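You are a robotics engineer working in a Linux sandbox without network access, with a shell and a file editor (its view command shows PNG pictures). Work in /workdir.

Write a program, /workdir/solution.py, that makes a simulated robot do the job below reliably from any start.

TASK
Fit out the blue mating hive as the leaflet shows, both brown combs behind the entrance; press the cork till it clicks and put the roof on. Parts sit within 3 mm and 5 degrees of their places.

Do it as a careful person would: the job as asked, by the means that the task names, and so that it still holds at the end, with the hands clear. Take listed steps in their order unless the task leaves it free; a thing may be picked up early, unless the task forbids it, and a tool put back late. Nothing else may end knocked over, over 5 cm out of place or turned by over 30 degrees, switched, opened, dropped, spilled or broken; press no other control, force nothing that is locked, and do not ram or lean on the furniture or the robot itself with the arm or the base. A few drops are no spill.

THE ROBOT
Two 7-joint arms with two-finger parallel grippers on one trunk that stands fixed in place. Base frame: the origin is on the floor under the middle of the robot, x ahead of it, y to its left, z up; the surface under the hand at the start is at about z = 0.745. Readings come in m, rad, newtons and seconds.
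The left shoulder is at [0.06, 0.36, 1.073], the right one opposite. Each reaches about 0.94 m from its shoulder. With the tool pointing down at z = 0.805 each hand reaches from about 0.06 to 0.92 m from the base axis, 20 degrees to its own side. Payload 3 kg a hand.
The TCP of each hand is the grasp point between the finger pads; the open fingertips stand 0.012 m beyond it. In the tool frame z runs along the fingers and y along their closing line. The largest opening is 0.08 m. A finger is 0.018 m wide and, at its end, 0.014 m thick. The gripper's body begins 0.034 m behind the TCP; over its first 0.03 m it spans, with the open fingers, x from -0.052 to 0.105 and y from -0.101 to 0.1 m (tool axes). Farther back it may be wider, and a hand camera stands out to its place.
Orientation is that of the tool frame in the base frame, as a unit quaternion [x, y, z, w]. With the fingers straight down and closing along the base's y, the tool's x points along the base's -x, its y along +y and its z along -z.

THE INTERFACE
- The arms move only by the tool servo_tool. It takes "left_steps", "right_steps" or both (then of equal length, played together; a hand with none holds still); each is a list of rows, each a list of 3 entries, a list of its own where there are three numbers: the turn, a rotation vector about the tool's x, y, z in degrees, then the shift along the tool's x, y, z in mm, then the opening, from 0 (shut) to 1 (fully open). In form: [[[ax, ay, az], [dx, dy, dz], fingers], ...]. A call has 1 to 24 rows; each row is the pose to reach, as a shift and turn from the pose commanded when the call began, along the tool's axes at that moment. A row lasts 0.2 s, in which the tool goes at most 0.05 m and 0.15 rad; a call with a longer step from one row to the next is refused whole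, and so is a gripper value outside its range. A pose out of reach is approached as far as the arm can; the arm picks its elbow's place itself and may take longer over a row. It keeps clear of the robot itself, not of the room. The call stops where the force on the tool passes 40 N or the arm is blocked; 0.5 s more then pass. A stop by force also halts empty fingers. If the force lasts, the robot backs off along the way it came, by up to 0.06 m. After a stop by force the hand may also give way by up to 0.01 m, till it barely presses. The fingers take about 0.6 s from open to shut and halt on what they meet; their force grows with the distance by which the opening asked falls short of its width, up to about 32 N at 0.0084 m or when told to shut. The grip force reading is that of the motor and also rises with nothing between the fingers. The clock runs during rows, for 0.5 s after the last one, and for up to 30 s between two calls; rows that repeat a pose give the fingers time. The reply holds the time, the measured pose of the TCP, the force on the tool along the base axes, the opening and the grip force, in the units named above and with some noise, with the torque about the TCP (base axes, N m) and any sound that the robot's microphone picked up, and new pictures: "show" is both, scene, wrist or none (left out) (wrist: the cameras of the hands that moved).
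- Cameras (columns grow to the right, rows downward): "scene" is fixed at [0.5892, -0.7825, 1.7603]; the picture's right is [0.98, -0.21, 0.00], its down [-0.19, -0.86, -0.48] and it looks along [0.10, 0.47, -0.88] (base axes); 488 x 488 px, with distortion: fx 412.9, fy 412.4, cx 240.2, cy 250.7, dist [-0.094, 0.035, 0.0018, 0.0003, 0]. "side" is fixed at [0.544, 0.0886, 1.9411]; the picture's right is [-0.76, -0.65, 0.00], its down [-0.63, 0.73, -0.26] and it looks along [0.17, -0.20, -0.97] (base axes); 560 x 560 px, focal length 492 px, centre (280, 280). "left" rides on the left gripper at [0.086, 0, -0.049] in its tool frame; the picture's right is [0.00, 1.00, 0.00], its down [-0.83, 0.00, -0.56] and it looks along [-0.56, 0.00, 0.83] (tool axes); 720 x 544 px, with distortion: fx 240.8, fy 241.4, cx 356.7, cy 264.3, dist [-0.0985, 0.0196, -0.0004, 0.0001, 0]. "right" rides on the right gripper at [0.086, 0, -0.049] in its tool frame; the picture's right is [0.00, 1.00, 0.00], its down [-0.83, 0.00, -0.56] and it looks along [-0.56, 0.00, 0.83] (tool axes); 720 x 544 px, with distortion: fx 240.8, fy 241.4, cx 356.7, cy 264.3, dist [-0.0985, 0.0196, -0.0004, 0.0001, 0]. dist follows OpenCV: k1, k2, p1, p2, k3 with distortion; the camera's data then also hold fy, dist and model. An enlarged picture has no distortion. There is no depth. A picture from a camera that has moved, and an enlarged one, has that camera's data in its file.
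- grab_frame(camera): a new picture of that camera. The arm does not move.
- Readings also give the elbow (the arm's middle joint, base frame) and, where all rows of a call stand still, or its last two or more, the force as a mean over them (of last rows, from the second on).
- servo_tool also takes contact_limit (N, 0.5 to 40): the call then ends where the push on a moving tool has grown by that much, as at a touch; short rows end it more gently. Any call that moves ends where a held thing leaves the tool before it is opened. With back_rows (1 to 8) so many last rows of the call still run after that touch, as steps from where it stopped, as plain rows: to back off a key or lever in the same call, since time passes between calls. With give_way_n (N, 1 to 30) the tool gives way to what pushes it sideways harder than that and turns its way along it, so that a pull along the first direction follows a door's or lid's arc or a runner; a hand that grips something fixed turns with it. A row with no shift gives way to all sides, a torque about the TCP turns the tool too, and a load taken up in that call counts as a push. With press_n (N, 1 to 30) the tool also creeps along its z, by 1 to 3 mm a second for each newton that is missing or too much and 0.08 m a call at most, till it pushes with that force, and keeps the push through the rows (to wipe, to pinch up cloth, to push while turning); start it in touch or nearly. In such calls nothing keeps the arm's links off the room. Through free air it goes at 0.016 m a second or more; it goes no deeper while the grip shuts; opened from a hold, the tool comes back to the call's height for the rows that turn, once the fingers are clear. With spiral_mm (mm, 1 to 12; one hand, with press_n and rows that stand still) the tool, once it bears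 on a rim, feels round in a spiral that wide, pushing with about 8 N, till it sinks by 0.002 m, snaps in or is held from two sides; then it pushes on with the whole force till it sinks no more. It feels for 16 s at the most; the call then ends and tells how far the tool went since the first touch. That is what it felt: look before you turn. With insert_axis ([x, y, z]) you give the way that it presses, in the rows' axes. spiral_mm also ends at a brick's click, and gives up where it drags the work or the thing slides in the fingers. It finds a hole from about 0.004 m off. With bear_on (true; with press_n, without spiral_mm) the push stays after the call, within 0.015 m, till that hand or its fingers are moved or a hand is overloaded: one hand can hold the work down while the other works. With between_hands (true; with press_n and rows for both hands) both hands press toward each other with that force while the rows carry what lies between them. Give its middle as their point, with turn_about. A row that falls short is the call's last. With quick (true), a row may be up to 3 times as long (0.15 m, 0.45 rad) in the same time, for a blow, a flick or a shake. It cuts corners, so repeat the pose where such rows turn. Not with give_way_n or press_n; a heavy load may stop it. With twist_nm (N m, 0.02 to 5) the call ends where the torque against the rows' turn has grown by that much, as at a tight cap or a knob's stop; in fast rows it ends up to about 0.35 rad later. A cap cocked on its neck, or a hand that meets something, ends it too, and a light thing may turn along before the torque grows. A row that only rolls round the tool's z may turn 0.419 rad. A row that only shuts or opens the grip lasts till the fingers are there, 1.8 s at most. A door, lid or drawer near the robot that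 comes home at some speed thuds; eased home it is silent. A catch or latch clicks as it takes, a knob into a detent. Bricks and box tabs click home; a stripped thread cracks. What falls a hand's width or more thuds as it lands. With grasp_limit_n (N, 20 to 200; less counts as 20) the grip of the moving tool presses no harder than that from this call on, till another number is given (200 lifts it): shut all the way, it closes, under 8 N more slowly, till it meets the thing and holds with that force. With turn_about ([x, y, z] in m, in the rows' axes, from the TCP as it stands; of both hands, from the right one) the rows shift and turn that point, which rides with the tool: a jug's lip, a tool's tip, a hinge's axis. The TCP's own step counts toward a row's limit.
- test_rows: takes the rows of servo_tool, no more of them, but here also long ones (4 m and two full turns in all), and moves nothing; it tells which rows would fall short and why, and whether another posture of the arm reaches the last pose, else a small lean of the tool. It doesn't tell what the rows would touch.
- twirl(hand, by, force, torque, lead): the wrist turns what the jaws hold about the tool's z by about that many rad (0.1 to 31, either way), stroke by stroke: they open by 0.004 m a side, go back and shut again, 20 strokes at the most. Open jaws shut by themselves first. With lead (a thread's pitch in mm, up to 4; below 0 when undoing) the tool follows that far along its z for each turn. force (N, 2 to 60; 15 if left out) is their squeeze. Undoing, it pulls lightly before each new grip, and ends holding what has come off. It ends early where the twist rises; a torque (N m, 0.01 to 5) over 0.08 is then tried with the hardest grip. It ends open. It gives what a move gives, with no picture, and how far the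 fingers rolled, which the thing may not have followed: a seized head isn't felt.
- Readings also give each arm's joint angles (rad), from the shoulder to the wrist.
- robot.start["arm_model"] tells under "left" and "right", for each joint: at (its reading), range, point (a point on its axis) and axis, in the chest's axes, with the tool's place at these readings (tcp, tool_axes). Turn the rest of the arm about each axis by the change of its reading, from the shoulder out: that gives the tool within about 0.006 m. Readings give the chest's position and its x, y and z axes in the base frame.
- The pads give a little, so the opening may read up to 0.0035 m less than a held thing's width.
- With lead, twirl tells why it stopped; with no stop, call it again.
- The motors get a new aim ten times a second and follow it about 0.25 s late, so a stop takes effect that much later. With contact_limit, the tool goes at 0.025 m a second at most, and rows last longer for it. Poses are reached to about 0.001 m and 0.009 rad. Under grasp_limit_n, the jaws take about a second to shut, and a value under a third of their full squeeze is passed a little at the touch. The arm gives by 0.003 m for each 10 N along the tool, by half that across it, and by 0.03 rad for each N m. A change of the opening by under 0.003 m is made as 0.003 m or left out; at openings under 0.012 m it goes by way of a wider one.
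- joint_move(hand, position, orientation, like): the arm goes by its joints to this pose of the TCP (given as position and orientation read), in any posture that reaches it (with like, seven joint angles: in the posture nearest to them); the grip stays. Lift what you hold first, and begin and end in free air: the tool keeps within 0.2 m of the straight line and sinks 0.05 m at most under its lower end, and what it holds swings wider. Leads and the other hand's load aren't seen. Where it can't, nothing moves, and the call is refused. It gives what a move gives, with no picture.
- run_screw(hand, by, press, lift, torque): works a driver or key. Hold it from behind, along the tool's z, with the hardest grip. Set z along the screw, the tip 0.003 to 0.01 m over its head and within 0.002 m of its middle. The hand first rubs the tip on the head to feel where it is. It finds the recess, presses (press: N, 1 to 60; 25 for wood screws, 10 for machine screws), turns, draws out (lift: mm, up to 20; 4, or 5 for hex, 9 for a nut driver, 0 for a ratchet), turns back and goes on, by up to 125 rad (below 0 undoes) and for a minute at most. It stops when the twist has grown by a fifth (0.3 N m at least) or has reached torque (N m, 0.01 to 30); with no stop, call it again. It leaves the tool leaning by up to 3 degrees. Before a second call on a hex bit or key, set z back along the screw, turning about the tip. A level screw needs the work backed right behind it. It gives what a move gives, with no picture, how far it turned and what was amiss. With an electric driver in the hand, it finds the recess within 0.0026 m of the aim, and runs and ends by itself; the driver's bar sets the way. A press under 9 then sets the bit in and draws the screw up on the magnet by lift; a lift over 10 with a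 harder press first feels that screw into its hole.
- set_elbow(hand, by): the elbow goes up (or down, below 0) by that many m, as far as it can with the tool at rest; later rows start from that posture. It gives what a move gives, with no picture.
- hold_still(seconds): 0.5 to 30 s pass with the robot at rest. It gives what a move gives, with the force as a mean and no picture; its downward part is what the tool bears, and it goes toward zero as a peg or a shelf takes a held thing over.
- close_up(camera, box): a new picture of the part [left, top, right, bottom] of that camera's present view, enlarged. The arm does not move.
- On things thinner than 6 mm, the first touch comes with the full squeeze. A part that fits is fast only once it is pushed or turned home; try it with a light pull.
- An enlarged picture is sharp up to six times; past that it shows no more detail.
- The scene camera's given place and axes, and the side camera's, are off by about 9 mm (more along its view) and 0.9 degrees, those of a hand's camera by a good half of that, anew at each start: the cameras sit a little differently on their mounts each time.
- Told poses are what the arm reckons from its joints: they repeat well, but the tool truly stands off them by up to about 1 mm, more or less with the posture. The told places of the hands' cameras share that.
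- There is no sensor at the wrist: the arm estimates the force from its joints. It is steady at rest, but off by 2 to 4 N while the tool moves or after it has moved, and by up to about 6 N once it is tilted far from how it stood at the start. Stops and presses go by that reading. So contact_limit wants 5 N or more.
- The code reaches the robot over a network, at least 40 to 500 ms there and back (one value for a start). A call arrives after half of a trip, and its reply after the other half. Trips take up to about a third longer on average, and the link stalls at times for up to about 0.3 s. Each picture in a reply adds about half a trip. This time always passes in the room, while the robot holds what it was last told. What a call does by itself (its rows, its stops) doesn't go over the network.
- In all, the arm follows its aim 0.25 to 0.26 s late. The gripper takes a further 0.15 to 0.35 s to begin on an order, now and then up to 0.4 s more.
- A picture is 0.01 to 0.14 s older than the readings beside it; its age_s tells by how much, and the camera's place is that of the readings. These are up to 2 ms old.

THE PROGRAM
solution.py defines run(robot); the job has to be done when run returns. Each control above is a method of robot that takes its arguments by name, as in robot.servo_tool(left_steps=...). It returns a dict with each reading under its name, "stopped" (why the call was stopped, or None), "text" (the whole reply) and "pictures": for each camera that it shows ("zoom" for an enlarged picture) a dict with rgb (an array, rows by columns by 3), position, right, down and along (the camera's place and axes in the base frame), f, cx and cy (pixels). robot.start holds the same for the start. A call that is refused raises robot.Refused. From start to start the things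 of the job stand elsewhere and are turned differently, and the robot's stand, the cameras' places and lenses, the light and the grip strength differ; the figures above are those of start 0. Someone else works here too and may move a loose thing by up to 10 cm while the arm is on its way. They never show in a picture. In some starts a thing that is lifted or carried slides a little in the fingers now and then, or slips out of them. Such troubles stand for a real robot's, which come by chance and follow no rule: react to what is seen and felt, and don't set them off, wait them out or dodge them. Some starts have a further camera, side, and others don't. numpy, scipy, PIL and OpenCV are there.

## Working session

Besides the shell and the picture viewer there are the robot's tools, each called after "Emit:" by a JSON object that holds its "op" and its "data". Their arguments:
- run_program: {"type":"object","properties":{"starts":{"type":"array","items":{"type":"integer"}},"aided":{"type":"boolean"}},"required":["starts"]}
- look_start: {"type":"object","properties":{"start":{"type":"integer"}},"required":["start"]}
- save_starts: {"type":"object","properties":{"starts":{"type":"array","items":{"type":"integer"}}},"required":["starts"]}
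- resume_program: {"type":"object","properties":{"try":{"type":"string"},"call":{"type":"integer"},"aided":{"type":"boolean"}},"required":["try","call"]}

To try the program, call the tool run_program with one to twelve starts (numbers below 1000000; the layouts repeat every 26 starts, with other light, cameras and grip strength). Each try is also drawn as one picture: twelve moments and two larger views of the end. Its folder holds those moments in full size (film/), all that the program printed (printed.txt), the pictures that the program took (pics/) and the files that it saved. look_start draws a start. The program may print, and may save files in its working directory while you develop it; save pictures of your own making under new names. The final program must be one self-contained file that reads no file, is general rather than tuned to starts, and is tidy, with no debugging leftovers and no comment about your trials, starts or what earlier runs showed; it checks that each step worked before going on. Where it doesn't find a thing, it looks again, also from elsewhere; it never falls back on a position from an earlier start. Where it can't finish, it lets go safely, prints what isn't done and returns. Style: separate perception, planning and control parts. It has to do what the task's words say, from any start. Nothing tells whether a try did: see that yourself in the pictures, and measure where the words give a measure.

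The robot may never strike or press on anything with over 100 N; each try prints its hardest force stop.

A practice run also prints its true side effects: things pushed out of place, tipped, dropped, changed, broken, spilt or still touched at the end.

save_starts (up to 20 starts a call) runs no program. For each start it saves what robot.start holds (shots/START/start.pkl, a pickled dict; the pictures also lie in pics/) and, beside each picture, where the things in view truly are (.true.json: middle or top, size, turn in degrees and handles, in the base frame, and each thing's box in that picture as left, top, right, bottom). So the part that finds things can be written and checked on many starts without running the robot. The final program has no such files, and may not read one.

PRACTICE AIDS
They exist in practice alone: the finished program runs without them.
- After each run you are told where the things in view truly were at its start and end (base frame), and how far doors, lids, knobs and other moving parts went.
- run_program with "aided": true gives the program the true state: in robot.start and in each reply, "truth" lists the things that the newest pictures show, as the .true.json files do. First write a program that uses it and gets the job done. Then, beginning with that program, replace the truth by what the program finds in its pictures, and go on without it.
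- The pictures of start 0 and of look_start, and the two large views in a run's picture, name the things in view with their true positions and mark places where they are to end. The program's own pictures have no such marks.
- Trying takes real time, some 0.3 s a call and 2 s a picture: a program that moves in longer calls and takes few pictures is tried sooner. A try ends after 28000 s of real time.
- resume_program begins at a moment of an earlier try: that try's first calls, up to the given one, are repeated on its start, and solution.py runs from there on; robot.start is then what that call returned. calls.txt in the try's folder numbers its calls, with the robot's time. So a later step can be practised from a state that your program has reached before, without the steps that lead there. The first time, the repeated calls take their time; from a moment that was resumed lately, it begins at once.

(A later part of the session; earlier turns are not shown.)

```bash
cd /workdir; cat src/c_fitting* src/d_finding* src/e_world*
```

```text
# ======================================================================================
# Perception, part 1: colours, camera views and fitting solids to the edges in pictures
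# ======================================================================================

LONG_EDGE = 40      # pixels past which more of the same straight edge tells little more


def ramp(value, start, end):
    return np.clip((value - start) / (end - start), 0, 1)


def likeness(material, rgb):
    """How much (0 to 1) each pixel looks like the material."""
    colour = COLOURS[material]
    hsv = cv2.cvtColor(np.asarray(rgb, np.float32).reshape(-1, 1, 3), cv2.COLOR_RGB2HSV).reshape(rgb.shape)
    off = np.abs((hsv[..., 0] - colour.hue + 180) % 360 - 180)
    return (ramp(off, colour.spread * 1.3, colour.spread * 0.8) * ramp(hsv[..., 1], *colour.saturation)
            * ramp(hsv[..., 2], *colour.brightness))


class Mount:
    """How a camera truly sits, against its told place: a shift and a turn in its own axes."""

    def __init__(self, shift_doubt, turn_doubt):
        self.error = np.zeros(6)
        self.doubt = np.r_[shift_doubt, [turn_doubt] * 3]

    @property
    def correction(self):
        return pose(rot(self.error[3:]), self.error[:3])


class View:
    """A picture with its camera, and the robot's own parts that may stand in it."""

    def __init__(self, picture, mount):
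        self.rgb = np.asarray(picture["rgb"])[..., :3]
        left, _, right = np.linalg.svd(np.column_stack([picture[axis] for axis in ("right", "down", "along")]))
        self.told = pose(left @ right, picture["position"])
        self.focal = float(picture["f"])
        self.centre = np.array([picture["cx"], picture["cy"]], float)
        self.size = np.array(self.rgb.shape[1::-1])
        if picture.get("dist") is not None:
            lens = np.array([[self.focal, 0, self.centre[0] - 0.5],
                             [0, picture.get("fy", self.focal), self.centre[1] - 0.5], [0, 0, 1]])
            plain = lens.copy()
            plain[1, 1] = self.focal
            self.rgb = cv2.undistort(self.rgb, lens, np.asarray(picture["dist"], float), None, plain)
        self.smooth = cv2.GaussianBlur(self.rgb.astype(np.float32), (0, 0), 0.8)
        self.mount, self.robot_parts = mount, []

    def slopes(self):
        """The brightness slopes (to the right, downward) in each pixel's most telling colour, evened for noise."""
        root = np.sqrt(self.smooth + 20)
        both = np.stack([cv2.Sobel(root, cv2.CV_32F, *order) * 3 for order in ((1, 0), (0, 1))], axis=-1)
        return np.take_along_axis(both, (both ** 2).sum(3).argmax(2)[..., None, None], 2)[:, :, 0]

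    def grain(self):
        """The slope that noise and wood grain alone make in this picture."""
        return float(np.percentile(np.linalg.norm(self.slopes[::3, ::3], axis=2), 35))

    def edges(self):
        """The pixels that lie on edges, a step along the edge from each, and how plain they are."""
        whole = (self.slopes * 10).astype(np.int16)
        least = 15 + 15 * self.grain
        rows, columns = np.nonzero(cv2.Canny(whole[..., 0].copy(), whole[..., 1].copy(), least, least, L2gradient=True))
        slopes = self.slopes[rows, columns]
        plainness = ramp(np.linalg.norm(slopes, axis=1), 1.5 + 1.5 * self.grain, 10 + 3 * self.grain)
        return np.column_stack([columns, rows]) + 0.5, unit(slopes[:, ::-1] * (-1, 1)), plainness

    @property
    def camera(self):
        return self.told @ self.mount.correction

    def project(self, points):
        local = apply(inverse(self.camera), points)
        return self.focal * local[..., :2] / np.maximum(local[..., 2:], 1e-3) + self.centre

    def rays(self, pixels):
        flat = (np.asarray(pixels, float) - self.centre) / self.focal
        return unit(np.concatenate([flat, np.ones(flat.shape[:-1] + (1,))], axis=-1)) @ self.camera[:3, :3].T

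    def on_level(self, pixels, height):
        rays, origin = self.rays(pixels), self.camera[:3, 3]
        return origin + rays * (height - origin[2]) / np.minimum(rays[..., 2:], -1e-3)

    def hits(self, pixels, body, others):
        """What these pixels should show, as cast gives it; the body has the index 0."""
        around = [other for other in (*others, *self.robot_parts) if other.name != body.name]
        return cast(self.camera[:3, 3], self.rays(pixels), [body, *around])

    def inside(self, pixels, margin=0):
        return np.all((pixels > margin) & (pixels < self.size - margin), axis=-1)

    def sample(self, image, pixels):
        grid = (pixels.reshape(-1, 1, 2) - 0.5).astype(np.float32)
        values = [cv2.remap(image, part, None, cv2.INTER_LINEAR, borderMode=cv2.BORDER_REPLICATE)
                  for part in np.array_split(grid, len(grid) // 30000 + 1)]
        return np.concatenate(values).reshape(pixels.shape[:-1] + image.shape[2:])

    def covered(self, bodies, counts):
        """The pixels on and just around those pieces of the bodies that count."""
        mask = np.zeros(self.size[::-1], np.uint8)
        for body in bodies:
            for piece in body.solid.pieces:
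                points = apply(body.pose, piece.points)
                if counts(piece, points):
                    pixels = np.clip(self.project(points), -3000, 3000).astype(np.int32)
                    cv2.fillConvexPoly(mask, cv2.convexHull(pixels), 1)
        return cv2.dilate(mask, np.ones((7, 7))) > 0

    def pixel_size(self, point):
        return max(apply(inverse(self.camera), point)[2], 0.02) / self.focal


@dataclass
class Outline:
    """Points on those edges of a body that a view should show."""
    local: np.ndarray        # in the body's frame
    normal: np.ndarray       # across the edge, in the picture
    materials: np.ndarray    # on the edge's two sides
    worth: np.ndarray        # pixels of edge that each point stands for; fewer on long edges and faint ones

    def select(self, chosen):
        return Outline(*(values[chosen] for values in vars(self).values()))


def outline(body, view, others, count=350):
    solid, eye = body.solid, view.camera[:3, 3]
    ends = solid.points[solid.edge_ends]
    facing = np.einsum("esk,ek->es", solid.edge_normals, apply(inverse(body.pose), eye) - ends.mean(1)) > 0
    gentle = (solid.edge_normals[:, 0] * solid.edge_normals[:, 1]).sum(1) > 0.9
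    ahead = (apply(inverse(view.camera) @ body.pose, ends)[..., 2] > 0.01).all(1)
    edges = np.flatnonzero(np.where(gentle, facing[:, 0] != facing[:, 1], facing.any(1)) & ahead)
    tips = view.project(apply(body.pose, ends[edges]))
    lengths = np.minimum(np.linalg.norm(tips[:, 1] - tips[:, 0], axis=1), 3000)
    counts = np.where(lengths < 3, 0, np.ceil(lengths / max(4.0, lengths.sum() / (3 * count)))).astype(int)
    which = np.repeat(np.arange(len(edges)), counts)
    share = (np.arange(len(which)) - np.repeat(np.cumsum(counts) - counts, counts) + 0.5) / counts[which]
    edge = edges[which]
    local = ends[edge, 0] + share[:, None] * (ends[edge, 1] - ends[edge, 0])
    normal = unit(tips[which, 1] - tips[which, 0]) @ np.array([[0.0, 1], [-1, 0]])
    points = apply(body.pose, local)
    pixels = view.project(points)
    seen = view.inside(pixels, 4)
    local, normal, which, points, pixels = (x[seen] for x in (local, normal, which, points, pixels))

    sides = np.concatenate([pixels - 0.3 * normal, pixels + 0.3 * normal])
    hits = view.hits(sides, body, others)
    length, face, material, owner = (x.reshape(2, len(pixels), *x.shape[1:]).swapaxes(0, 1) for x in hits)
    behind = np.minimum(length, 9.0) - np.linalg.norm(points - eye, axis=1)[:, None]
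    slack = 0.6 * MM + 2 * view.pixel_size(body.middle)
    own, unhidden = owner == 0, behind > -slack
    visible = own.any(1) & unhidden.any(1) & (own | unhidden).all(1)
    real = ((material[:, 0] != material[:, 1]) | ((face[:, 0] * face[:, 1]).sum(1) < 0.9)
            | (behind.max(1) > 2 * slack))
    clear = (material != "robot").all(1)
    shown = visible & real & clear
    worth = lengths[which] / counts[which]
    worth /= 1 + np.bincount(which, worth * shown)[which] / LONG_EDGE
    return Outline(local, normal, material, worth * np.where(material[:, 0] == material[:, 1], 0.4, 1)).select(shown)


def find_edges(view, pixels, shape, reach):
    """Search across each expected edge; gives how far off (px) the likeliest edge lies, and how plain it is."""
    steps = np.arange(-int(reach) - 4, int(reach) + 5)
    along = shape.normal @ np.array([[0.0, 1], [-1, 0]])
    grid = pixels[:, None] + steps[:, None] * shape.normal[:, None]
    profile = sum(view.sample(view.smooth, grid + side * along[:, None]) for side in (-1.5, 0, 1.5)) / 3
    slope = np.linalg.norm(profile[:, 2:] - profile[:, :-2], axis=2) / 2
    contrast = slope / np.sqrt(profile[:, 1:-1].max(2) + 20) * 12
    peak = (slope[:, 2:-2] >= slope[:, 1:-3]) & (slope[:, 2:-2] > slope[:, 3:-1])
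    strength = np.where(peak & view.inside(grid[:, 3:-3], 2), contrast[:, 2:-2], 0)
    plainness = ramp(strength, 0.5 + 1.2 * view.grain, 3 + 2.5 * view.grain)
    for material in COLOURS.keys() & set(shape.materials.ravel()):
        rows = np.flatnonzero((shape.materials == material).any(1))
        like, expected = likeness(material, profile[rows]), shape.materials[rows] == material
        before, after = np.maximum(like[:, :-6], like[:, 1:-5]), np.maximum(like[:, 5:-1], like[:, 6:])
        for side, seen in enumerate((before, after)):
            plainness[rows] *= np.where(expected[:, side, None], 0.1 + 0.9 * ramp(seen, 0, 0.5),
                                        1 - 0.7 * ramp(seen, 0.5, 1) * COLOURS[material].stands_out)
    score = plainness * np.minimum(strength, 25) ** 0.4 * np.exp(-0.5 * (steps[3:-3] / (0.7 * reach)) ** 2)
    rows, best = np.arange(len(pixels)), score.argmax(1)
    left, middle, right = (slope[rows, best + k] for k in (1, 2, 3))
    fraction = np.clip(0.5 * (left - right) / np.minimum(left - 2 * middle + right, -1e-6), -0.5, 0.5)
    return steps[best + 3] + fraction, plainness[rows, best]


@dataclass
class Estimate:
    """A body being fitted: the pose expected of it and how far it may stand off that (shift, turn)."""
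    body: Body
    doubt: np.ndarray
    axes: np.ndarray = field(default_factory=lambda: np.eye(3))
    pivot: np.ndarray = None        # the body's point that the shift refers to; its middle if none is given
    expected_worth: float = 0.0     # of its edges in the views
    found_worth: float = 0.0
    spread: np.ndarray = None

    def __post_init__(self):
        self.expected = self.body.pose.copy()
        self.body = self.body.at(self.body.pose.copy())
        self.pivot = self.body.solid.centre if self.pivot is None else self.pivot

    @property
    def centre(self):
        return apply(self.body.pose, self.pivot)

    @property
    def support(self):
        """How well the views bear it out, from 0 to 1."""
        return self.found_worth / (self.expected_worth + 10)


def doubt(xy_mm, z_mm, tilt_deg, yaw_deg):
    return np.array([xy_mm * MM, xy_mm * MM, z_mm * MM, tilt_deg * DEG, tilt_deg * DEG, yaw_deg * DEG])


def edge_equations(view, estimate, shape, targets):
    """Residuals (px) of outline points against found edges, with derivatives by body pose and camera mount."""
    camera, points = view.camera, apply(estimate.body.pose, shape.local)
    local = apply(inverse(camera), points)
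    residual = ((view.project(points) - targets) * shape.normal).sum(1)
    flat = local[:, :2] / local[:, 2:]
    by_local = np.column_stack([shape.normal, -(shape.normal * flat).sum(1)]) * view.focal / local[:, 2:]
    by_point = by_local @ camera[:3, :3].T
    by_body = np.hstack([by_point, np.cross(points - estimate.centre, by_point)])
    return residual, by_body, -np.hstack([by_local, np.cross(local, by_local)])


def fit(estimates, views, others=(), reaches_mm=(4, 2, 1, 0.6), mounts=(), count=350):
    """Move the bodies (and the given camera mounts) till their edges lie on those in the views."""
    size = 6 * (len(estimates) + len(mounts))
    for reach_mm in reaches_mm:
        matches = []
        for index, estimate in enumerate(estimates):
            body = estimate.body
            for view in views:
                shape = outline(body, view, others, count)
                if len(shape.local):
                    reach = float(np.clip(reach_mm * MM / view.pixel_size(body.middle), 2.5, 60))
                    pixels = view.project(apply(body.pose, shape.local))
                    offset, weight = find_edges(view, pixels, shape, reach)
                    matches.append((index, view, shape, pixels + offset[:, None] * shape.normal, weight, reach))
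        for tolerance in (0.6, 0.4, 0.3, 0.25):
            normal, gradient = np.zeros((size, size)), np.zeros(size)
            for index, view, shape, targets, weight, reach in matches:
                residual, by_body, by_mount = edge_equations(view, estimates[index], shape, targets)
                jacobian = np.zeros((len(residual), size))
                jacobian[:, 6 * index:6 * index + 6] = by_body
                if view.mount in mounts:
                    at = 6 * (len(estimates) + list(mounts).index(view.mount))
                    jacobian[:, at:at + 6] = by_mount
                scale = max(tolerance * reach, 0.8)
                weights = weight * shape.worth / (1 + (residual / scale) ** 2) ** 2 / (2.5 * scale) ** 2
                normal += jacobian.T @ (jacobian * weights[:, None])
                gradient += jacobian.T @ (residual * weights)
            for index, estimate in enumerate(estimates):
                block, axes = slice(6 * index, 6 * index + 6), np.kron(np.eye(2), estimate.axes)
                stiffness = axes @ np.diag(estimate.doubt ** -2.0) @ axes.T
                off = np.r_[estimate.centre - apply(estimate.expected, estimate.pivot),
                            rotvec(estimate.body.pose[:3, :3] @ estimate.expected[:3, :3].T)]
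                normal[block, block] += stiffness
                gradient[block] += stiffness @ off
            for index, mount in enumerate(mounts, len(estimates)):
                block = slice(6 * index, 6 * index + 6)
                normal[block, block] += np.diag(mount.doubt ** -2.0)
                gradient[block] += mount.error / mount.doubt ** 2
            step = -np.linalg.solve(normal, gradient).reshape(-1, 6)
            for estimate, change in zip(estimates, step):
                centre = estimate.centre
                estimate.body.pose = pose(rot(change[3:]), centre + change[:3]) @ shift(*-centre) @ estimate.body.pose
            for mount, change in zip(mounts, step[len(estimates):]):
                mount.error = mount.error + change
    for estimate, spread in zip(estimates, np.sqrt(np.diag(np.linalg.inv(normal))).reshape(-1, 6)):
        estimate.expected_worth, estimate.found_worth, estimate.spread = 0.0, 0.0, spread
< truncated lines 280-437 >
...else (0,)
        yield [found @ pose(rot(up, turn)) for found in scan(kind, up, view, others, base, count) for turn in turns]


def interleaved(lists):
    return [item for rank in itertools.zip_longest(*lists) for item in rank if item is not None]


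def offset_of(name, at, goal):
    """How far a thing stands off a pose: the way of its middle, and the angle."""
    kind = KINDS[name]
    way = norm(apply(at, kind.solid.centre) - apply(goal, kind.solid.centre))
    if kind.spins == ROUND:
        return way, tilt_of(inverse(at) @ goal)
    return way, min(angle_between(at, twin) for twin in twins_of(name, goal))


def alike(name, first, second, way=5 * MM, angle=12 * DEG):
    return all(np.less(offset_of(name, first, second), (way, angle)))


def least_gap(points, bodies):
    """How near these points come to the table or the bodies; below zero where they sink in."""
    gaps = [body.solid.gaps(apply(inverse(body.pose), points), 30 * MM).min() for body in bodies]
    return min([points[..., 2].min() - TABLE, *gaps])


def clearance(body, others):
    return least_gap(apply(body.pose, body.solid.skin(body.solid.radius / 8)),
                     [other for other in others if other.name != body.name])


def best_fit(name, guesses, views, others, leeway, resting=False):
    """Of these guesses, the one that fits the views best (and, if so asked, rests on something), or None."""
    def merit(estimate):
        gap = clearance(estimate.body, others) if resting else 0
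        unrest = max(max(-gap, gap - BOARD * KINDS[name].lid) - 2.5 * MM, 0)
        return estimate.found_worth * estimate.support ** 3 * np.exp(-unrest / (4 * MM))

    taken = [other.pose for other in others if other.solid is KINDS[name].solid and other.name != name]
    estimates = [Estimate(body_of(name, guess), leeway) for guess in guesses]
    widest = float(np.clip(KINDS[name].solid.radius / MM / 8, 4, 12))
    for most, reaches, count in ((30, (widest, 0.6 * widest, 2), 80), (6, (0.6 * widest, 3, 1.5, 0.8), 150),
                                 (2, (3, 1.5, 0.8, 0.6), 300)):
        chosen = []
        for estimate in estimates:
            if len(chosen) < most and not any(alike(name, estimate.body.pose, e.body.pose) for e in chosen):
                chosen.append(estimate)
        for estimate in chosen:
            fit([estimate], views, others, reaches, count=count)
        free = [e for e in chosen if not any(alike(name, e.body.pose, other, 12 * MM, 0.5) for other in taken)]
        estimates = sorted(free, key=merit, reverse=True)
    return estimates[0] if estimates else None


def tumbled(name, at):
    """The poses that a squat thing could be mistaken for: turned over about its middle."""
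    solid = KINDS[name].solid
    size = solid.high - solid.low
    if KINDS[name].spins == ROUND:
        ups = [EZ, -EZ, *(rot(EZ, yaw) @ EX for yaw in np.arange(12) * np.pi / 6)]
        turns = [at[:3, :3].T @ align(EZ, up) for up in ups]
    else:
        turns = Rotation.create_group("O").as_matrix()
        turns = turns[np.abs(np.abs(turns) @ size - size).max(1) < 13 * MM]
    return [at @ pose(turn, solid.centre) @ shift(*-solid.centre) for turn in turns]


def recognise(name, views, others, hints=()):
    """The best fit of a thing anywhere in these views, or None."""
    kind = KINDS[name]
    leeway = doubt(20, 0.2, 0.1, 10) if kind.on_table else doubt(20, 10, 15, 15)
    guesses = interleaved([hints, *edge_guesses(kind, views, others), *colour_guesses(kind, views, others)])
    best = best_fit(name, guesses, views, others, leeway, resting=not kind.on_table)
    if best and not (kind.on_table or kind.lid):
        best = best_fit(name, [best.body.pose, *tumbled(name, best.body.pose)], views, others, leeway, resting=True)
    return best
# ======================================================================================
# Perception, part 3: keeping track of the things
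# ======================================================================================

CLEAR_LEVEL = TABLE + 0.135     # nothing loose on the table comes near this height
FAIR_SUPPORT, GOOD_SUPPORT = 0.38, 0.62
LEAST_WORTH = 40                # with fewer pixels of edge in view, a thing counts as hidden


class World:
    """What is known to stand on the table."""

    def __init__(self):
        self.bodies = {}
        self.bases = {}         # for each part that sits in another: that one
        self.unsure = set()     # things that may no longer be where they were seen
        self.table = None       # the sides of an area that is surely table top

    def __getitem__(self, name):
        return self.bodies[name]

    def riders(self, name):
        return [part for rider, base in self.bases.items() if base == name for part in (rider, *self.riders(rider))]

    def root(self, name):
        return self.root(self.bases[name]) if name in self.bases else name

    def without(self, *names):
        return [body for name, body in self.bodies.items() if name not in names]

    def put(self, name, at):
        """Note a thing's pose; what sits in it goes along."""
        if name in self.bodies:
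            change = at @ inverse(self[name].pose)
            for rider in self.riders(name):
                self.bodies[rider] = body_of(rider, change @ self[rider].pose)
        self.bodies[name] = body_of(name, at)

    def copy(self):
        twin = World()
        twin.bodies, twin.bases, twin.table = dict(self.bodies), dict(self.bases), self.table
        return twin

    def mark_table(self):
        """Take the area between the large things, as they stand now, for table top."""
        points = [body.corners if KINDS[name].on_table else body.middle
                  for name, body in self.bodies.items() if KINDS[name].on_table or KINDS[name].lid]
        self.table = ConvexHull(np.vstack(points)[:, :2]).equations

    def overhang(self, points):
        """How far each point lies outside the known table top."""
        return (points[..., :2] @ self.table[:, :2].T + self.table[:, 2]).max(-1)

    def table_spots(self):
        grid = np.array(list(itertools.product(*map(np.arange, *WORK_AREA, [15 * MM] * 2), [TABLE])))
        return grid[self.overhang(grid) < -10 * MM]

    def take(self, name):
        self.bases.pop(name, None)
        return self.bodies.pop(name)

    def goal(self, where):
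        return self[where.base].pose @ where.seat if where.base else where.seat

    def stands(self, name):
        return STANDS.get(KINDS[name], []) if "frame board" in self.bodies else []

    def near_its_place(self, name):
        where = LEAFLET.get(name)
        if not where or not {name, where.base} <= self.bodies.keys():
            return False
        return norm((self[name].middle - self[name].at(self.goal(where)).middle)[:2]) < 30 * MM

    @property
    def ceiling(self):
        """The height above which the way is free."""
        return max([CLEAR_LEVEL, *(body.corners[:, 2].max() + 15 * MM for body in self.bodies.values())])


def leeway_of(name):
    """How far a thing may stand off the pose noted for it, in a close look."""
    return doubt(4, 1, 0.3, 3) if KINDS[name].on_table else doubt(4, 2, 3, 4)


def locate(world, name, views):
    """Look for a thing in its place and its stands, then anywhere in the views; notes it and gives its support."""
    if world.near_its_place(name) and sits(world, name, LEAFLET[name], views, FAIR_SUPPORT):
        return GOOD_SUPPORT
    others, stands = world.without(name, *world.riders(name)), [world.goal(stand) for stand in world.stands(name)]
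    best = best_fit(name, stands, views, others, doubt(3, 1.5, 3, 3))
    if not best or best.support < GOOD_SUPPORT:
        found = recognise(name, views, others, [world[name].pose] if name in world.bodies else [])
        if not best or best.support < FAIR_SUPPORT or (found and found.support > best.support + 0.1 and not alike(
                name, found.body.pose, best.body.pose, 10 * MM, 30 * DEG)):
            best = found
    if not best or best.support < KINDS[name].least_support:
        return 0.0
    world.put(name, best.body.pose)
    world.bases.pop(name, None)
    if any(alike(name, best.body.pose, stand, 8 * MM) for stand in stands):
        world.bases[name] = "frame board"
    if name in LEAFLET and LEAFLET[name].base in world.bodies and is_down(world[name], world.goal(LEAFLET[name])):
        world.bases[name] = LEAFLET[name].base
    return best.support


def follow(world, name, views):
    """Whether a thing may still stand where it was noted; if it shows there, its pose is made more exact."""
    at = world[name].pose
    expected = upright(*at[:2, 3], TABLE, yaw_of(at)) if KINDS[name].on_table else at
    near = Estimate(body_of(name, expected), leeway_of(name))
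    fit([near], views, world.without(name), (6, 4, 2, 1, 0.6, 0.5))
    if near.expected_worth < LEAST_WORTH:
        return True
    if near.support < GOOD_SUPPORT and world.root(name) in (name, "frame board"):
        far = recognise(name, views, world.without(name, *world.riders(name)))
        if far and far.support > max(near.support + 0.1, KINDS[name].least_support) and not alike(
                name, far.body.pose, near.body.pose, 8 * MM):
            world.put(name, far.body.pose)
            return False
    if near.support >= FAIR_SUPPORT:
        world.put(name, near.body.pose)
    return near.support >= FAIR_SUPPORT


def follow_base(world, name, views):
    """Like follow, for a thing that others go into and that may itself sit, with some play, in the hive."""
    root = world.root(name)
    if not follow(world, root, views):
        return False
    if name != root:
        estimate = Estimate(world[name], doubt(1, 0.05, 0.05, 0.7))
        fit([estimate], views, world.without(name), (2.5, 1.5, 1, 0.6, 0.5))
        if estimate.support >= FAIR_SUPPORT:
            world.put(name, estimate.body.pose)
    return True


def support_in(view, body):
    estimate = Estimate(body, doubt(0.1, 0.1, 0.1, 0.1))
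    fit([estimate], [view], (), (0.6,))
    return estimate.support


def fit_mount(mount, hive, near_views, far_views):
    """Set a camera's mount from its views of the hive; gives the hive as they show it, or None if they don't."""
    results = []
    for turn in (0, np.pi) if len(near_views) > 1 else ():
        mount.error = np.zeros(6)
        estimate = Estimate(hive.at(hive.pose @ pose(rot(EZ, turn))), doubt(15, 0.05, 0.02, 5))
        for _ in range(3):
            fit([estimate], near_views, (), (12, 8, 5, 3, 2, 1.2, 0.7, 0.6), [mount], 200)
        results.append((min(support_in(view, estimate.body) for view in near_views), estimate.body, mount.error))
    support, hive, error = max(results, key=lambda result: result[0], default=(0, None, None))
    if support < 0.5:
        mount.error = np.zeros(6)
        return None
    mount.error, estimate = error, Estimate(hive, doubt(15, 0.05, 0.02, 5))
    for _ in range(2):
        fit([estimate], near_views + far_views, (), (5, 3, 2, 1.2, 0.7, 0.6), [mount], 300)
    if min(support_in(view, estimate.body) for view in near_views) > 0.9 * support:
        return estimate.body
    mount.error = error
    return hive


def pin(view, body, others):
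    """Move a view's camera a little, so that it agrees with a body's noted pose; tells whether it then does."""
    view.told, view.mount = view.camera, Mount([1.5 * MM] * 3, 0.25 * DEG)
    estimate = Estimate(body, doubt(0.02, 0.02, 0.01, 0.01))
    fit([estimate], [view], others, (5, 3, 2, 1, 0.7, 0.6), [view.mount])
    return estimate.support >= FAIR_SUPPORT


def fit_load(load, tool, views, others):
    """The pose of the part in the fingers, where it may have slid or swung about their closing line."""
    leeway = np.array([2 * MM, 0.5 * MM, 2.5 * MM, 1 * DEG, 4 * DEG, 1 * DEG])
    in_hand, estimates = inverse(tool) @ load.pose, []
    for swing, slide in itertools.product((0, -8, 8, -18, 18, -30, 30), (0, 7)):
        guess = moved(tool @ pose(rot(EY, swing * DEG)) @ in_hand, -EZ * slide * MM)
        estimates.append(Estimate(load.at(guess), leeway, tool[:3, :3], inverse(in_hand)[:3, 3]))
        fit(estimates[-1:], views, others, (5, 3, 2, 1, 0.6, 0.4))
        if estimates[0].support > GOOD_SUPPORT:
            break
    best = max(estimates, key=lambda estimate: estimate.found_worth * estimate.support)
    return best if best.support > estimates[0].support + 0.1 else estimates[0]


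def colour_share(body, views, others):
    """How much of a body's upturned, coloured surface has that colour in the views."""
    colour, values = KINDS[body.name].colour, []
    for view in views if colour else ():
        pixels = view.project(apply(body.pose, body.solid.skin(3 * MM)))
        _, normal, material, owner = view.hits(pixels, body, others)
        shown = view.inside(pixels) & (owner == 0) & (normal[:, 2] > 0.7) & (material == colour)
        values += list(likeness(colour, view.sample(view.smooth, pixels))[shown])
    return sum(values) / (len(values) + 5)


def is_down(body, seat):
    """Whether a part has gone all the way down into a seat, whose walls then hold it in place."""
    level = abs((body.middle - body.at(seat).middle)[2]) < 2.2 * MM
    plumb = abs(body.pose[:3, 2] @ seat[:3, 2]) > np.cos(4 * DEG)
    return level and plumb and alike(body.name, body.pose, seat, 8 * MM, 9 * DEG)


def fit_seated(world, name, where, views):
    """The pose of a part that was let go at a place: in its seat, unless it is plainly higher up or aslant."""
    seat, middle, others = world.goal(where), KINDS[name].solid.centre, world.without(name)
    offsets = itertools.product((-3, 0, 3), repeat=2) if where.roomy else [(0, 0)]
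    fits = [Estimate(body_of(name, seat @ shift(x * MM, y * MM)), doubt(2, 0.1, 0.1, 2)) for x, y in offsets]
    for estimate in fits:
        fit([estimate], views, others, (3, 2, 1, 0.6, 0.5))
    seated = max(fits, key=lambda estimate: estimate.found_worth)
    guesses = [moved(seat, EZ * height) for height in (0, 6 * MM, 13 * MM, where.entry)]
    guesses += [moved(seat, EZ * 6 * MM) @ pose(rot(axis, angle * DEG), middle) @ shift(*-middle)
                for axis in (EX, EY) for angle in (-14, 14)]
    caught = best_fit(name, guesses, views, others, doubt(4, 4, 6, 6))
    return caught if caught and caught.support > max(seated.support + 0.1, FAIR_SUPPORT) else seated


def sits(world, name, where, views, least_support):
    """Whether a part that was let go at a place has gone down into it; notes its pose if it shows there."""
    follow_base(world, where.base, views)
    estimate = fit_seated(world, name, where, views)
    if estimate.support <= least_support and colour_share(estimate.body, views, world.without()) <= 0.5:
        return False
    world.put(name, estimate.body.pose)
    world.bases.pop(name, None)
    if is_down(estimate.body, world.goal(where)):
        world.bases[name] = where.base
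    return name in world.bases
```

```bash
cd /workdir; tail -n 8 src/c_fitting.py; sed -n 1,160p src/d_finding.py
```

```text
    for estimate, spread in zip(estimates, np.sqrt(np.diag(np.linalg.inv(normal))).reshape(-1, 6)):
        estimate.expected_worth, estimate.found_worth, estimate.spread = 0.0, 0.0, spread
    for index, view, shape, targets, weight, _ in matches:
        estimate = estimates[index]
        residual = edge_equations(view, estimate, shape, targets)[0]
        close = np.abs(residual) < max(1.3, 0.55 * MM / view.pixel_size(estimate.body.middle))
        estimate.expected_worth += shape.worth.sum()
        estimate.found_worth += (shape.worth * weight)[close].sum()
# ======================================================================================
# Perception, part 2: guessing where a thing is, and picking the guess that fits
# ======================================================================================

WORK_AREA = np.array([[0.42, -0.9], [1.1, 0.55]])
DIRECTIONS = 12


def set_down(solid, at, level):
    return moved(at, EZ * (level - apply(at, solid.points)[:, 2].min()))


@functools.lru_cache(maxsize=None)
def level_edges(solid, up):
    """For a solid lying with this direction up: its pose, points on the rims of its top faces, their directions."""
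    lying = set_down(solid, pose(align(up, EZ)), 0)
    normals = solid.edge_normals @ lying[:3, :3].T
    rims = (normals[..., 2].max(1) > 0.999) & (normals[..., 2].min(1) < 0.99)
    ends, outward = apply(lying, solid.points[solid.edge_ends[rims]]), unit(normals[rims].sum(1) * (1, 1, 0))
    lengths = np.linalg.norm(ends[:, 1] - ends[:, 0], axis=1)
    along = (np.arange(140) + 0.5) / 140 * lengths.sum()
    edge = np.searchsorted(np.cumsum(lengths), along)
    share = (np.cumsum(lengths)[edge] - along) / lengths[edge]
    points, outward = ends[edge, 0] + share[:, None] * (ends[edge, 1] - ends[edge, 0]), outward[edge]
    beside = points + 0.3 * MM * np.array([EZ - outward, outward + 0.03 * EZ])
    bare = (solid.gaps(apply(inverse(lying), beside), MM) > 0).all(0)
    return lying, points[bare], np.arctan2(outward[bare, 0], -outward[bare, 1])


def edge_evidence(view, hidden, level, corner, shape, step):
    """A plan of the edges in a view, one layer for each direction, as if they all lay at this level."""
    pixels, tangents, plainness = view.edges
    points = view.on_level(pixels, level)
    way = view.on_level(pixels + tangents, level) - points
    layers = np.arctan2(way[:, 1], way[:, 0]) / np.pi * DIRECTIONS
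    cells = np.rint((points[:, :2] - corner) / step).astype(int)
    inside = np.all((cells >= 0) & (cells < shape), axis=1) & ~hidden[tuple(pixels.astype(int).T[::-1])]
    evidence = np.zeros((DIRECTIONS, *shape), np.float32)
    for rounded in (np.floor, np.ceil):
        index = (rounded(layers[inside]).astype(int) % DIRECTIONS, *cells[inside].T)
        np.maximum.at(evidence, index, plainness[inside])
    wide = np.array([cv2.blur(cv2.dilate(layer, np.ones((3, 3))), (3, 3)) for layer in evidence])
    return wide - 0.8 * np.array([cv2.blur(layer, (11, 11)) for layer in wide])


def scan(kind, up, view, others, base, count):
    """Poses on a level base at which the rims of the thing's top faces lie on edges of the picture."""
    lying, points, angles = level_edges(kind.solid, tuple(up))
    radius = np.linalg.norm(points[:, :2], axis=1).max()
    step = float(np.clip(radius / 22, 1.5 * MM, 4 * MM))
    seen = view.on_level(np.array(list(itertools.product(*zip((0, 0), view.size)))), base)[:, :2]
    low, high = np.clip(seen.min(0), *WORK_AREA), np.clip(seen.max(0), *WORK_AREA)
    rim, shape = int(radius / step) + 2, ((high - low) / step).astype(int) + 1
    levels = np.round(points[:, 2] / step) * step
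    hidden = view.covered(others, lambda _, corners: corners[:, 2].max() > base + levels.max())
    evidence = {level: edge_evidence(view, hidden, base + level, low - rim * step, shape + 2 * rim, step)
                for level in set(levels)}
    spins = kind.spins if abs(up[2]) > 0.9 else 1
    yaws = np.arange(0, 2 * np.pi / spins, 1.5 * step / radius) if spins < ROUND else [0.0]
    scores = np.zeros((len(yaws), *shape), np.float32)
    for score, yaw in zip(scores, yaws):
        cells = np.rint(points @ rot(EZ, yaw).T / step).astype(int) + rim
        layers = np.rint((angles + yaw) / np.pi * DIRECTIONS).astype(int) % DIRECTIONS
        for (x, y, _), layer, level in zip(cells, layers, levels):
            score += evidence[level][layer, x:x + shape[0], y:y + shape[1]]
    peaks = np.argwhere(scores == ndimage.maximum_filter(scores, 7, mode=("wrap", "nearest", "nearest")))
    peaks = peaks[np.argsort(-scores[tuple(peaks.T)])[:count]]
    return [upright(*(low + step * np.array([x, y])), base, yaws[k]) @ lying for k, x, y in peaks]


@dataclass
class Blob:
    """A patch of a thing's colour in a view."""
    view: View
    rim: np.ndarray

    def spot(self, height=TABLE + 30 * MM):
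        return self.view.on_level((self.rim.min(0) + self.rim.max(0)) / 2, height)

    def tangent_planes(self):
        """Planes through the camera that touch the patch all round: outward normals and offsets."""
        angles = np.arange(16) * np.pi / 8
        ways = np.column_stack([np.cos(angles), np.sin(angles)])
        extents = ((self.rim - self.view.centre) @ ways.T).max(0) + 0.5
        normals = unit(np.column_stack([ways, -extents / self.view.focal])) @ self.view.camera[:3, :3].T
        return normals, normals @ self.view.camera[:3, 3]


@functools.lru_cache(maxsize=None)
def coloured_points(kind):
    return np.vstack([piece.points for piece in kind.solid.pieces if piece.material == kind.colour])


def blobs(kind, view, others, strictness):
    """The patches of the thing's colour that are about its size and aren't known things."""
    explained = view.covered(others, lambda piece, _: piece.material == kind.colour)
    mask = ((likeness(kind.colour, view.smooth) > strictness) & ~explained).astype(np.uint8)
    for operation, size in ((cv2.MORPH_CLOSE, 3), (cv2.MORPH_OPEN, 5)):
        mask = cv2.morphologyEx(mask, operation, np.ones((size, size)))
    across = 2 * np.linalg.norm(coloured_points(kind) - coloured_points(kind).mean(0), axis=1).max()
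    found = []
    for contour in cv2.findContours(mask, cv2.RETR_EXTERNAL, cv2.CHAIN_APPROX_SIMPLE)[0]:
        blob = Blob(view, contour[:, 0] + 0.5)
        spot = blob.spot()
        size = np.sqrt(cv2.contourArea(contour)) * view.pixel_size(spot) / across
        if 0.2 < size < 1.4 and np.all((spot[:2] > WORK_AREA[0]) & (spot[:2] < WORK_AREA[1])):
            found.append((abs(np.log(size / 0.6)), blob))
    return [blob for _, blob in sorted(found, key=lambda pair: pair[0])]


@functools.lru_cache(maxsize=None)
def orientations(spins):
    """Rotations about 20 degrees apart that cover all the ways in which a thing can lie."""
    ups = [rot(EZ, azimuth) @ rot(EY, polar) @ EZ for polar in np.arange(9) * np.pi / 8
           for azimuth in np.arange(0, 2 * np.pi / spins - 1e-6, np.pi / 2 / max(round(4 * np.sin(polar)), 1e-6))]
    return np.array([rot(EZ, yaw) @ align(up, EZ) for up in ups for yaw in np.arange(18) * np.pi / 9])


def poses_from_blobs(kind, patches, count):
    """Poses at which the thing's coloured part fills the same patch in all these views."""
    normals, offsets = (np.concatenate(part) for part in zip(*(patch.tangent_planes() for patch in patches)))
    turns = orientations(kind.spins)
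    room = offsets - (coloured_points(kind) @ turns.transpose(0, 2, 1) @ normals.T).max(1)
    lowest = (turns[:, 2] @ kind.solid.points.T).min(1)
    normals, room = np.vstack([normals, EZ]), np.column_stack([room, TABLE + BOARD / 2 - lowest])
    weights, scale = np.ones_like(room), 0.04 * kind.solid.radius + 0.5 * MM
    for _ in range(4):
        weights[:, -1] = 0.1
        weighted = normals.T * weights[:, None]
        places = np.linalg.solve(weighted @ normals, weighted @ room[..., None])[..., 0]
        beyond = (places @ normals.T - room) / scale
        weights = 1 / (1 + np.where(beyond > 0, beyond, beyond / 2) ** 2)
    costs = np.log1p(beyond ** 2).sum(1) + np.maximum(TABLE - places[:, 2] - lowest, 0) / (2 * MM)
    return [pose(turns[k], places[k]) for k in np.argsort(costs)[:count]]


def colour_guesses(kind, views, others):
    """A list of guesses for each patch of the thing's colour."""
    for strictness in (0.85, 0.5) if kind.colour else ():
        found = [blobs(kind, view, others, strictness) for view in views]
        for blob in interleaved(found)[:3]:
            def gap(other):
                return min(norm(blob.spot(z) - other.spot(z)) for z in TABLE + np.arange(0, 0.13, 0.01))
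            nearest = [min(in_view, key=gap) for in_view in found if in_view]
            yield poses_from_blobs(kind, [other for other in nearest if gap(other) < kind.solid.radius], 10)


def edge_guesses(kind, views, others):
    """A list of guesses for each view and each way in which the thing may lie flat."""
    base, count = (TABLE, 10) if kind.on_table else (TABLE + BOARD, 5 if kind.lid else 3)
    for view, up in itertools.product(views, kind.flats):
        turns = (0, np.pi) if kind.spins == 1 else (0,)
        yield [found @ pose(rot(up, turn)) for found in scan(kind, up, view, others, base, count) for turn in turns]


def interleaved(lists):
    return [item for rank in itertools.zip_longest(*lists) for item in rank if item is not None]


def offset_of(name, at, goal):
```

```bash
cd /workdir; cat src/h_arm* src/i_mover*
```

```text
# ======================================================================================
# Control, part 1: one arm with its gripper and camera
# ======================================================================================

WIDEST = 80 * MM
MOST_ROWS = 24
PLAIN_POSTURE = [0, 0.6, 0, 1.7, 0, 1.1, 0]
CAMERA_ON_TOOL = pose(np.array([[0, 1, 0], [-0.8275, 0, -0.5614], [-0.5614, 0, 0.8275]]).T, (0.08635, 0, -0.0484))


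class Setback(Exception):
    """A step went wrong in a way that another try may mend."""


class Arm:
    def __init__(self, robot, side):
        self.robot, self.side = robot, side
        self.chain = Chain(robot.start, side)
        self.lens = robot.start["pictures"][side]
        self.mount = Mount((4 * MM, 4 * MM, 8 * MM), 0.6 * DEG)
        self.clicked = False    # since this was last cleared
        self.wound_up = False
        self.read(robot.start)
        self.aim, self.opening = self.tool, WIDEST
        self.held = None        # a Body in the tool's frame
        self.grasp = None

    def read(self, reply):
        turn = Rotation.from_quat(reply[self.side + "_orientation"]).as_matrix()
        self.tool = pose(turn, reply[self.side + "_position"])
        self.width = reply[self.side + "_width"]
        self.force = np.array(reply[self.side + "_ft_force"])
        self.joints = np.array(reply[self.side + "_joint angles"])
        self.clicked |= "snap" in reply["text"] or "click" in reply["text"]
        self.reply = reply

    @property
    def load(self):
        return self.held.at(self.tool @ self.held.pose) if self.held else None

    @property
    def blind(self):
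        return self.held is not None and KINDS[self.held.name].lid

    @property
    def parts(self):
        return [Body("gripper", gripper_solid(self.width), self.tool), *filter(None, [self.load])]

    @property
    def holding(self):
        """Whether the jaws stand as far apart as the thing between them is wide."""
        return self.held is not None and abs(self.width - self.grasp.width) < min(
            self.grasp.slack, 0.75 * self.grasp.width)

    def play(self, poses, **options):
        """Lead the tool through these poses; tells whether it was stopped on the way."""
        for first in range(0, len(poses), MOST_ROWS):
            part, back = poses[first:first + MOST_ROWS], inverse(self.aim)
            rows = [[(rotvec(back @ step) / DEG).tolist(), ((back @ step)[:3, 3] / MM).tolist(),
                     float(self.opening / WIDEST)] for step in part]
            try:
                self.read(self.robot.servo_tool(**{self.side + "_steps": rows}, **options))
            except self.robot.Refused as refusal:
                raise Setback(f"the {self.side} arm refused a move: {refusal}") from refusal
            short = distance(self.tool, part[-1]) > 8 * MM or angle_between(self.tool, part[-1]) > 4 * DEG
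            if self.reply["stopped"] or short:
                self.wound_up |= "at its end" in self.reply["text"]
                self.chain.girth += 20 * MM * ("forearm on something" in self.reply["text"])
                self.aim = self.tool
                return True
            self.aim = part[-1]
        return False

    def move(self, poses):
        """A move through free air."""
        if self.play(poses):
            raise Setback(f"the {self.side} arm did not get there: {self.reply['stopped'] or 'out of reach'}")

    def feel(self, poses, limit=8):
        """A slow move that ends at a touch; tells whether there was one."""
        return self.play(poses, contact_limit=limit)

    def bear_down(self, poses, force):
        """Lead the tool through these poses while it presses downward."""
        self.play(poses, press_n=force, insert_axis=(-EZ @ self.aim[:3, :3]).tolist())
        self.aim = self.tool

    def ease_off(self):
        """Come up from pressing, and take the pose that the tool then springs back to as its aim."""
        rows = creep(self.aim, moved(self.aim, EZ * 30 * MM), 6 * MM)
        self.play(rows + rows[-1:] * 3)
        self.aim = self.tool

    def set_fingers(self, opening, **options):
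        self.opening = float(np.clip(opening, 0, WIDEST))
        self.play([self.aim], **options)

    @property
    def contorted(self):
        """Whether the arm has run against a joint's end, or has its shoulder or forearm turned so that it may."""
        return self.wound_up or (abs(self.joints[0]) > 1.7 and self.joints[1] < 0) or abs(self.joints[4]) > 2.2

    def unwind(self, tool):
        """Go by the joints to the plainest posture that has the tool at this pose."""
        try:
            self.read(self.robot.joint_move(hand=self.side, position=tool[:3, 3].tolist(), like=PLAIN_POSTURE,
                                            orientation=Rotation.from_matrix(tool[:3, :3]).as_quat().tolist()))
        except self.robot.Refused:
            return
        self.aim, self.wound_up = self.tool if self.reply["stopped"] else tool, False

    def aim_for(self, tool):
        """The pose to ask for, near the present one, so that the tool comes to rest at this one."""
        return tool @ inverse(self.tool) @ self.aim

    def look(self, points=None, margin=12 * MM):
        """An enlarged picture around these points, or of all that lies above the fingers."""
        size = np.array(self.lens["rgb"].shape[1::-1])
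        low, high = size * (0.16, 0), size * (0.84, 0.68)
        if points is not None:
            local = apply(inverse(self.tool @ CAMERA_ON_TOOL @ self.mount.correction), points)
            flat = capped(local[:, :2] / np.maximum(local[:, 2:], 0.01), 1.6)
            radius = (flat ** 2).sum(1, keepdims=True)
            bend = self.lens.get("dist", (0, 0))
            pixels = self.lens["f"] * flat * (1 + bend[0] * radius + bend[1] * radius ** 2)
            pixels += (self.lens["cx"], self.lens["cy"])
            rim = self.lens["f"] * margin / max(np.median(local[:, 2]), 0.05)
            low, high = np.clip(pixels.min(0) - rim, 0, size), np.clip(pixels.max(0) + rim, 0, size)
        half = np.maximum((high - low) / 2, size / 12)
        middle = np.clip((low + high) / 2, half, size - half)
        corners = [int(value) for value in (*(middle - half), *(middle + half))]
        view = View(self.robot.close_up(camera=self.side, box=corners)["pictures"]["zoom"], self.mount)
        self.tool = view.told @ inverse(CAMERA_ON_TOOL)
        view.robot_parts = self.parts
        return view
# ======================================================================================
# Control, part 2: moving about, and taking the pictures that perception needs
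# ======================================================================================

SURVEY_SPOTS = {"left": ((0.85, 0.28), (0.74, 0.05)), "right": ((0.74, -0.15), (0.85, -0.4), (0.74, -0.6))}
SURVEY_ORDER = ("hive", "frame board", "feeder", "fondant", "gate", "cell holder", "cork", "excluder",
                "yellow frame 1", "yellow frame 2", "yellow frame 3", "brown comb 1", "brown comb 2",
                "roof", "inner cover", "roof board")


class Mover:
    """Takes one arm at a time over the table; the other one waits at its side."""

    def __init__(self, robot, world):
        self.world = world
        self.arms = [Arm(robot, side) for side in ("left", "right")]

    def other(self, arm):
        return self.arms[arm is self.arms[0]]

    def over(self, arm, tool):
        return at_least(tool, safe_level(arm, [tool], self.world.ceiling))

    def rise(self, arm):
        goal = self.over(arm, arm.aim)
        if distance(arm.aim, goal) > 1 * MM:
            arm.move(line(arm.aim, goal))

    def fly(self, arm, goal):
        way = arm.chain.sweep(arm.aim, goal)
        level = safe_level(arm, [way(share) for share in np.linspace(0, 1, 9)], self.world.ceiling)
        stops = [arm.aim, at_least(arm.aim, level), at_least(goal, level), goal]
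        stretches = [(start, end) for start, end in zip(stops, stops[1:]) if not np.allclose(start, end, atol=1e-4)]
        arm.move([row for stretch in stretches for row in eased(arm.chain.sweep(*stretch))])

    def park(self, arm):
        if arm.contorted:
            swing = 2 * arm.held.solid.radius if arm.held else 0
            arm.play(line(arm.aim, at_least(arm.aim, self.world.ceiling + max(swing + 0.06, 0.18))))
            arm.unwind(at_least(parking_pose(arm), arm.aim[2, 3]))
        if distance(arm.aim, parking_pose(arm)) > 10 * MM:
            self.fly(arm, parking_pose(arm))

    def travel(self, arm, goal):
        """To this pose, or to above it where it lies among the things."""
        for _ in range(2):
            if in_the_way(self.other(arm), arm.aim, goal):
                self.park(self.other(arm))
            if arm.contorted:
                self.park(arm)
            self.fly(arm, self.over(arm, goal))
            if arm.held or not arm.contorted:
                break

    def lower(self, arm, goal):
        """Across to above this pose, then down to it."""
        self.grope(arm, [at_least(goal, arm.aim[2, 3]), goal], 5 * MM)

    def grope(self, arm, stops, stride):
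        """Through these poses by feel."""
        if arm.feel([row for start, end in zip([arm.aim, *stops], stops) for row in creep(start, end, stride)]):
            raise Setback(f"the {arm.side} hand touched something on its way down")

    def nearest(self, point):
        """The arm to look at a point with."""
        return min(self.arms, key=lambda arm: (arm.blind, arm.chain.span(point)))


class Scout:
    """Looks for things with the hand cameras."""

    def __init__(self, mover):
        self.mover, self.world = mover, mover.world

    def snap(self, arm, target, heading, height, points=None, margin=12 * MM, relief=None):
        """A list with one view of the target, or with none if the arm can't get one."""
        tool = viewpoint(arm, target, heading, height, self.world.ceiling, relief)
        if tool is None:
            return []
        self.mover.travel(arm, tool)
        return [arm.look(points, margin)]

    def overview(self, heading=0.0):
        """Views of the whole table."""
        return [view for arm in self.mover.arms for spot in SURVEY_SPOTS[arm.side]
                for view in self.snap(self.mover.other(arm) if arm.blind else arm, np.r_[spot, TABLE], heading, 0.36)]

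    def circle(self, arm, body, turns, height, margin=12 * MM):
        """Views of a thing from several sides."""
        top = np.r_[body.middle[:2], body.corners[:, 2].max()]
        relief = Relief(self.world.without(body.name, *self.world.riders(body.name)))
        return [view for turn in turns for view in self.snap(
            arm, top, arm.chain.bearing(top) + turn * DEG, height, body.corners, margin, relief)]

    def calibrate(self, arm, far_views):
        """Learn how the camera sits on the hand, from the hive seen from three sides; tells whether it worked."""
        views = self.circle(arm, self.world["hive"], (-65, 0, 65), 0.18)
        hive = fit_mount(arm.mount, self.world["hive"], views, [view for view in far_views if view.mount is arm.mount])
        if hive:
            self.world.put("hive", hive.pose)
        return hive is not None

    def survey(self):
        """Find the hive, set up both cameras on it, and note where everything else is."""
        waiting, views = self.mover.arms[::-1], []
        for heading in (0, 0, 70 * DEG, -70 * DEG):
            views = self.overview(heading)
            hive = recognise("hive", views, ())
            if hive and hive.support > FAIR_SUPPORT / 2:
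                self.world.put("hive", hive.body.pose)
                waiting = list(itertools.dropwhile(lambda arm: self.calibrate(arm, views), waiting))
                if not waiting and distance(hive.body.pose, self.world["hive"].pose) < 25 * MM:
                    break
        if waiting:
            raise Setback("the hive was not found")
        for name in SURVEY_ORDER[1:]:
            locate(self.world, name, views)
        self.world.mark_table()

    def inspect(self, name):
        """A close look from several sides at a thing that is roughly known; tells whether it is there."""
        body = self.world[name]
        arm, views = self.mover.nearest(body.middle), []
        for turns, margin in (((-45, 45), 40 * MM), ((-135, 135), 40 * MM), ((-100, 0, 100), 110 * MM)):
            views += self.circle(arm, self.world[name], turns, 0.11 + body.solid.radius * 0.6, margin)
            support = locate(self.world, name, views)
            if support > 0.45 and (len(views) > 2 or tilt_of(self.world[name].pose) < 15 * DEG):
                break
        return support > 0

    def find(self, name):
        """Look for a thing where it was last, then all over the table from one side after another."""
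        found = name in self.world.bodies and self.inspect(name)
        for heading in (0, 70 * DEG, -70 * DEG):
            if not found:
                views = self.overview(heading)
                for other in SURVEY_ORDER:
                    if other != name and other in self.world.bodies and other not in self.world.bases:
                        follow(self.world, other, views)
                found = locate(self.world, name, views) and self.inspect(name)
        if not found:
            raise Setback(f"the {name} was not found")
        self.world.unsure.discard(name)

    def confirm(self, name, views):
        if not follow_base(self.world, name, views):
            self.lose(self.world.root(name))

    def lose(self, *names):
        self.world.unsure.update(names)
        raise Setback(f"the {names[0]} is not where it was")

    def measure(self, arm, name):
        """Make a thing's pose exact, as this arm reckons it."""
        self.confirm(name, self.circle(arm, self.world[name], (-35, 35), 0.17))

    def sight(self, arm, name):
        """Check from where the arm stands that a thing hasn't moved."""
        if not follow(self.world, name, [arm.look(self.world[name].corners, 30 * MM)]):
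            self.lose(name, self.world.root(name))

    def check_seat(self, arm, name, where):
        """Look at a part that was let go at a place, in doubt also from two sides, and note whether it sits there."""
        world, body = self.world, self.world[name]
        views = [arm.look(body.corners, 30 * MM)]
        world.unsure.discard(name)
        if not sits(world, name, where, views, 0.5):
            views += self.circle(arm, body, (-45, 45), 0.1 + 0.4 * body.solid.radius, 30 * MM)
            if not sits(world, name, where, views, FAIR_SUPPORT):
                world.unsure.add(name)

    def side_view(self, arm, root):
        """A list with a view, by the idle arm, of the part in this arm's hand and the thing below it; or with none."""
        other, load = self.mover.other(arm), arm.load
        if not watches(other.aim, load.middle):
            tool = watching_pose(other, load.middle, arm.tool[:3, 1], self.world.ceiling)
            if tool is None:
                return []
            self.mover.fly(other, tool)
        view = other.look(np.vstack([load.corners, self.world[root].corners]), 5 * MM)
        view.robot_parts += arm.parts
        if pin(view, self.world[root], self.world.without()):
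            return [view]
        return self.lose(root) if arm.blind else []

    def take_aim(self, arm, where):
        """Measure where the base stands and how the part, now above its seat, sits in the fingers."""
        world, load = self.world, arm.load
        views = [arm.look(np.vstack([load.corners, load.at(world.goal(where)).corners]), 20 * MM)]
        if where.base:
            if not arm.blind:
                self.confirm(where.base, views)
            views += self.side_view(arm, world.root(where.base))
        found = fit_load(arm.load, arm.tool, views, world.without())
        if found.expected_worth > LEAST_WORTH and found.support < 0.7 * FAIR_SUPPORT:
            raise Setback(f"the {load.name} does not show in the fingers as it was taken")
        arm.held = load.at(inverse(arm.tool) @ found.body.pose)
```

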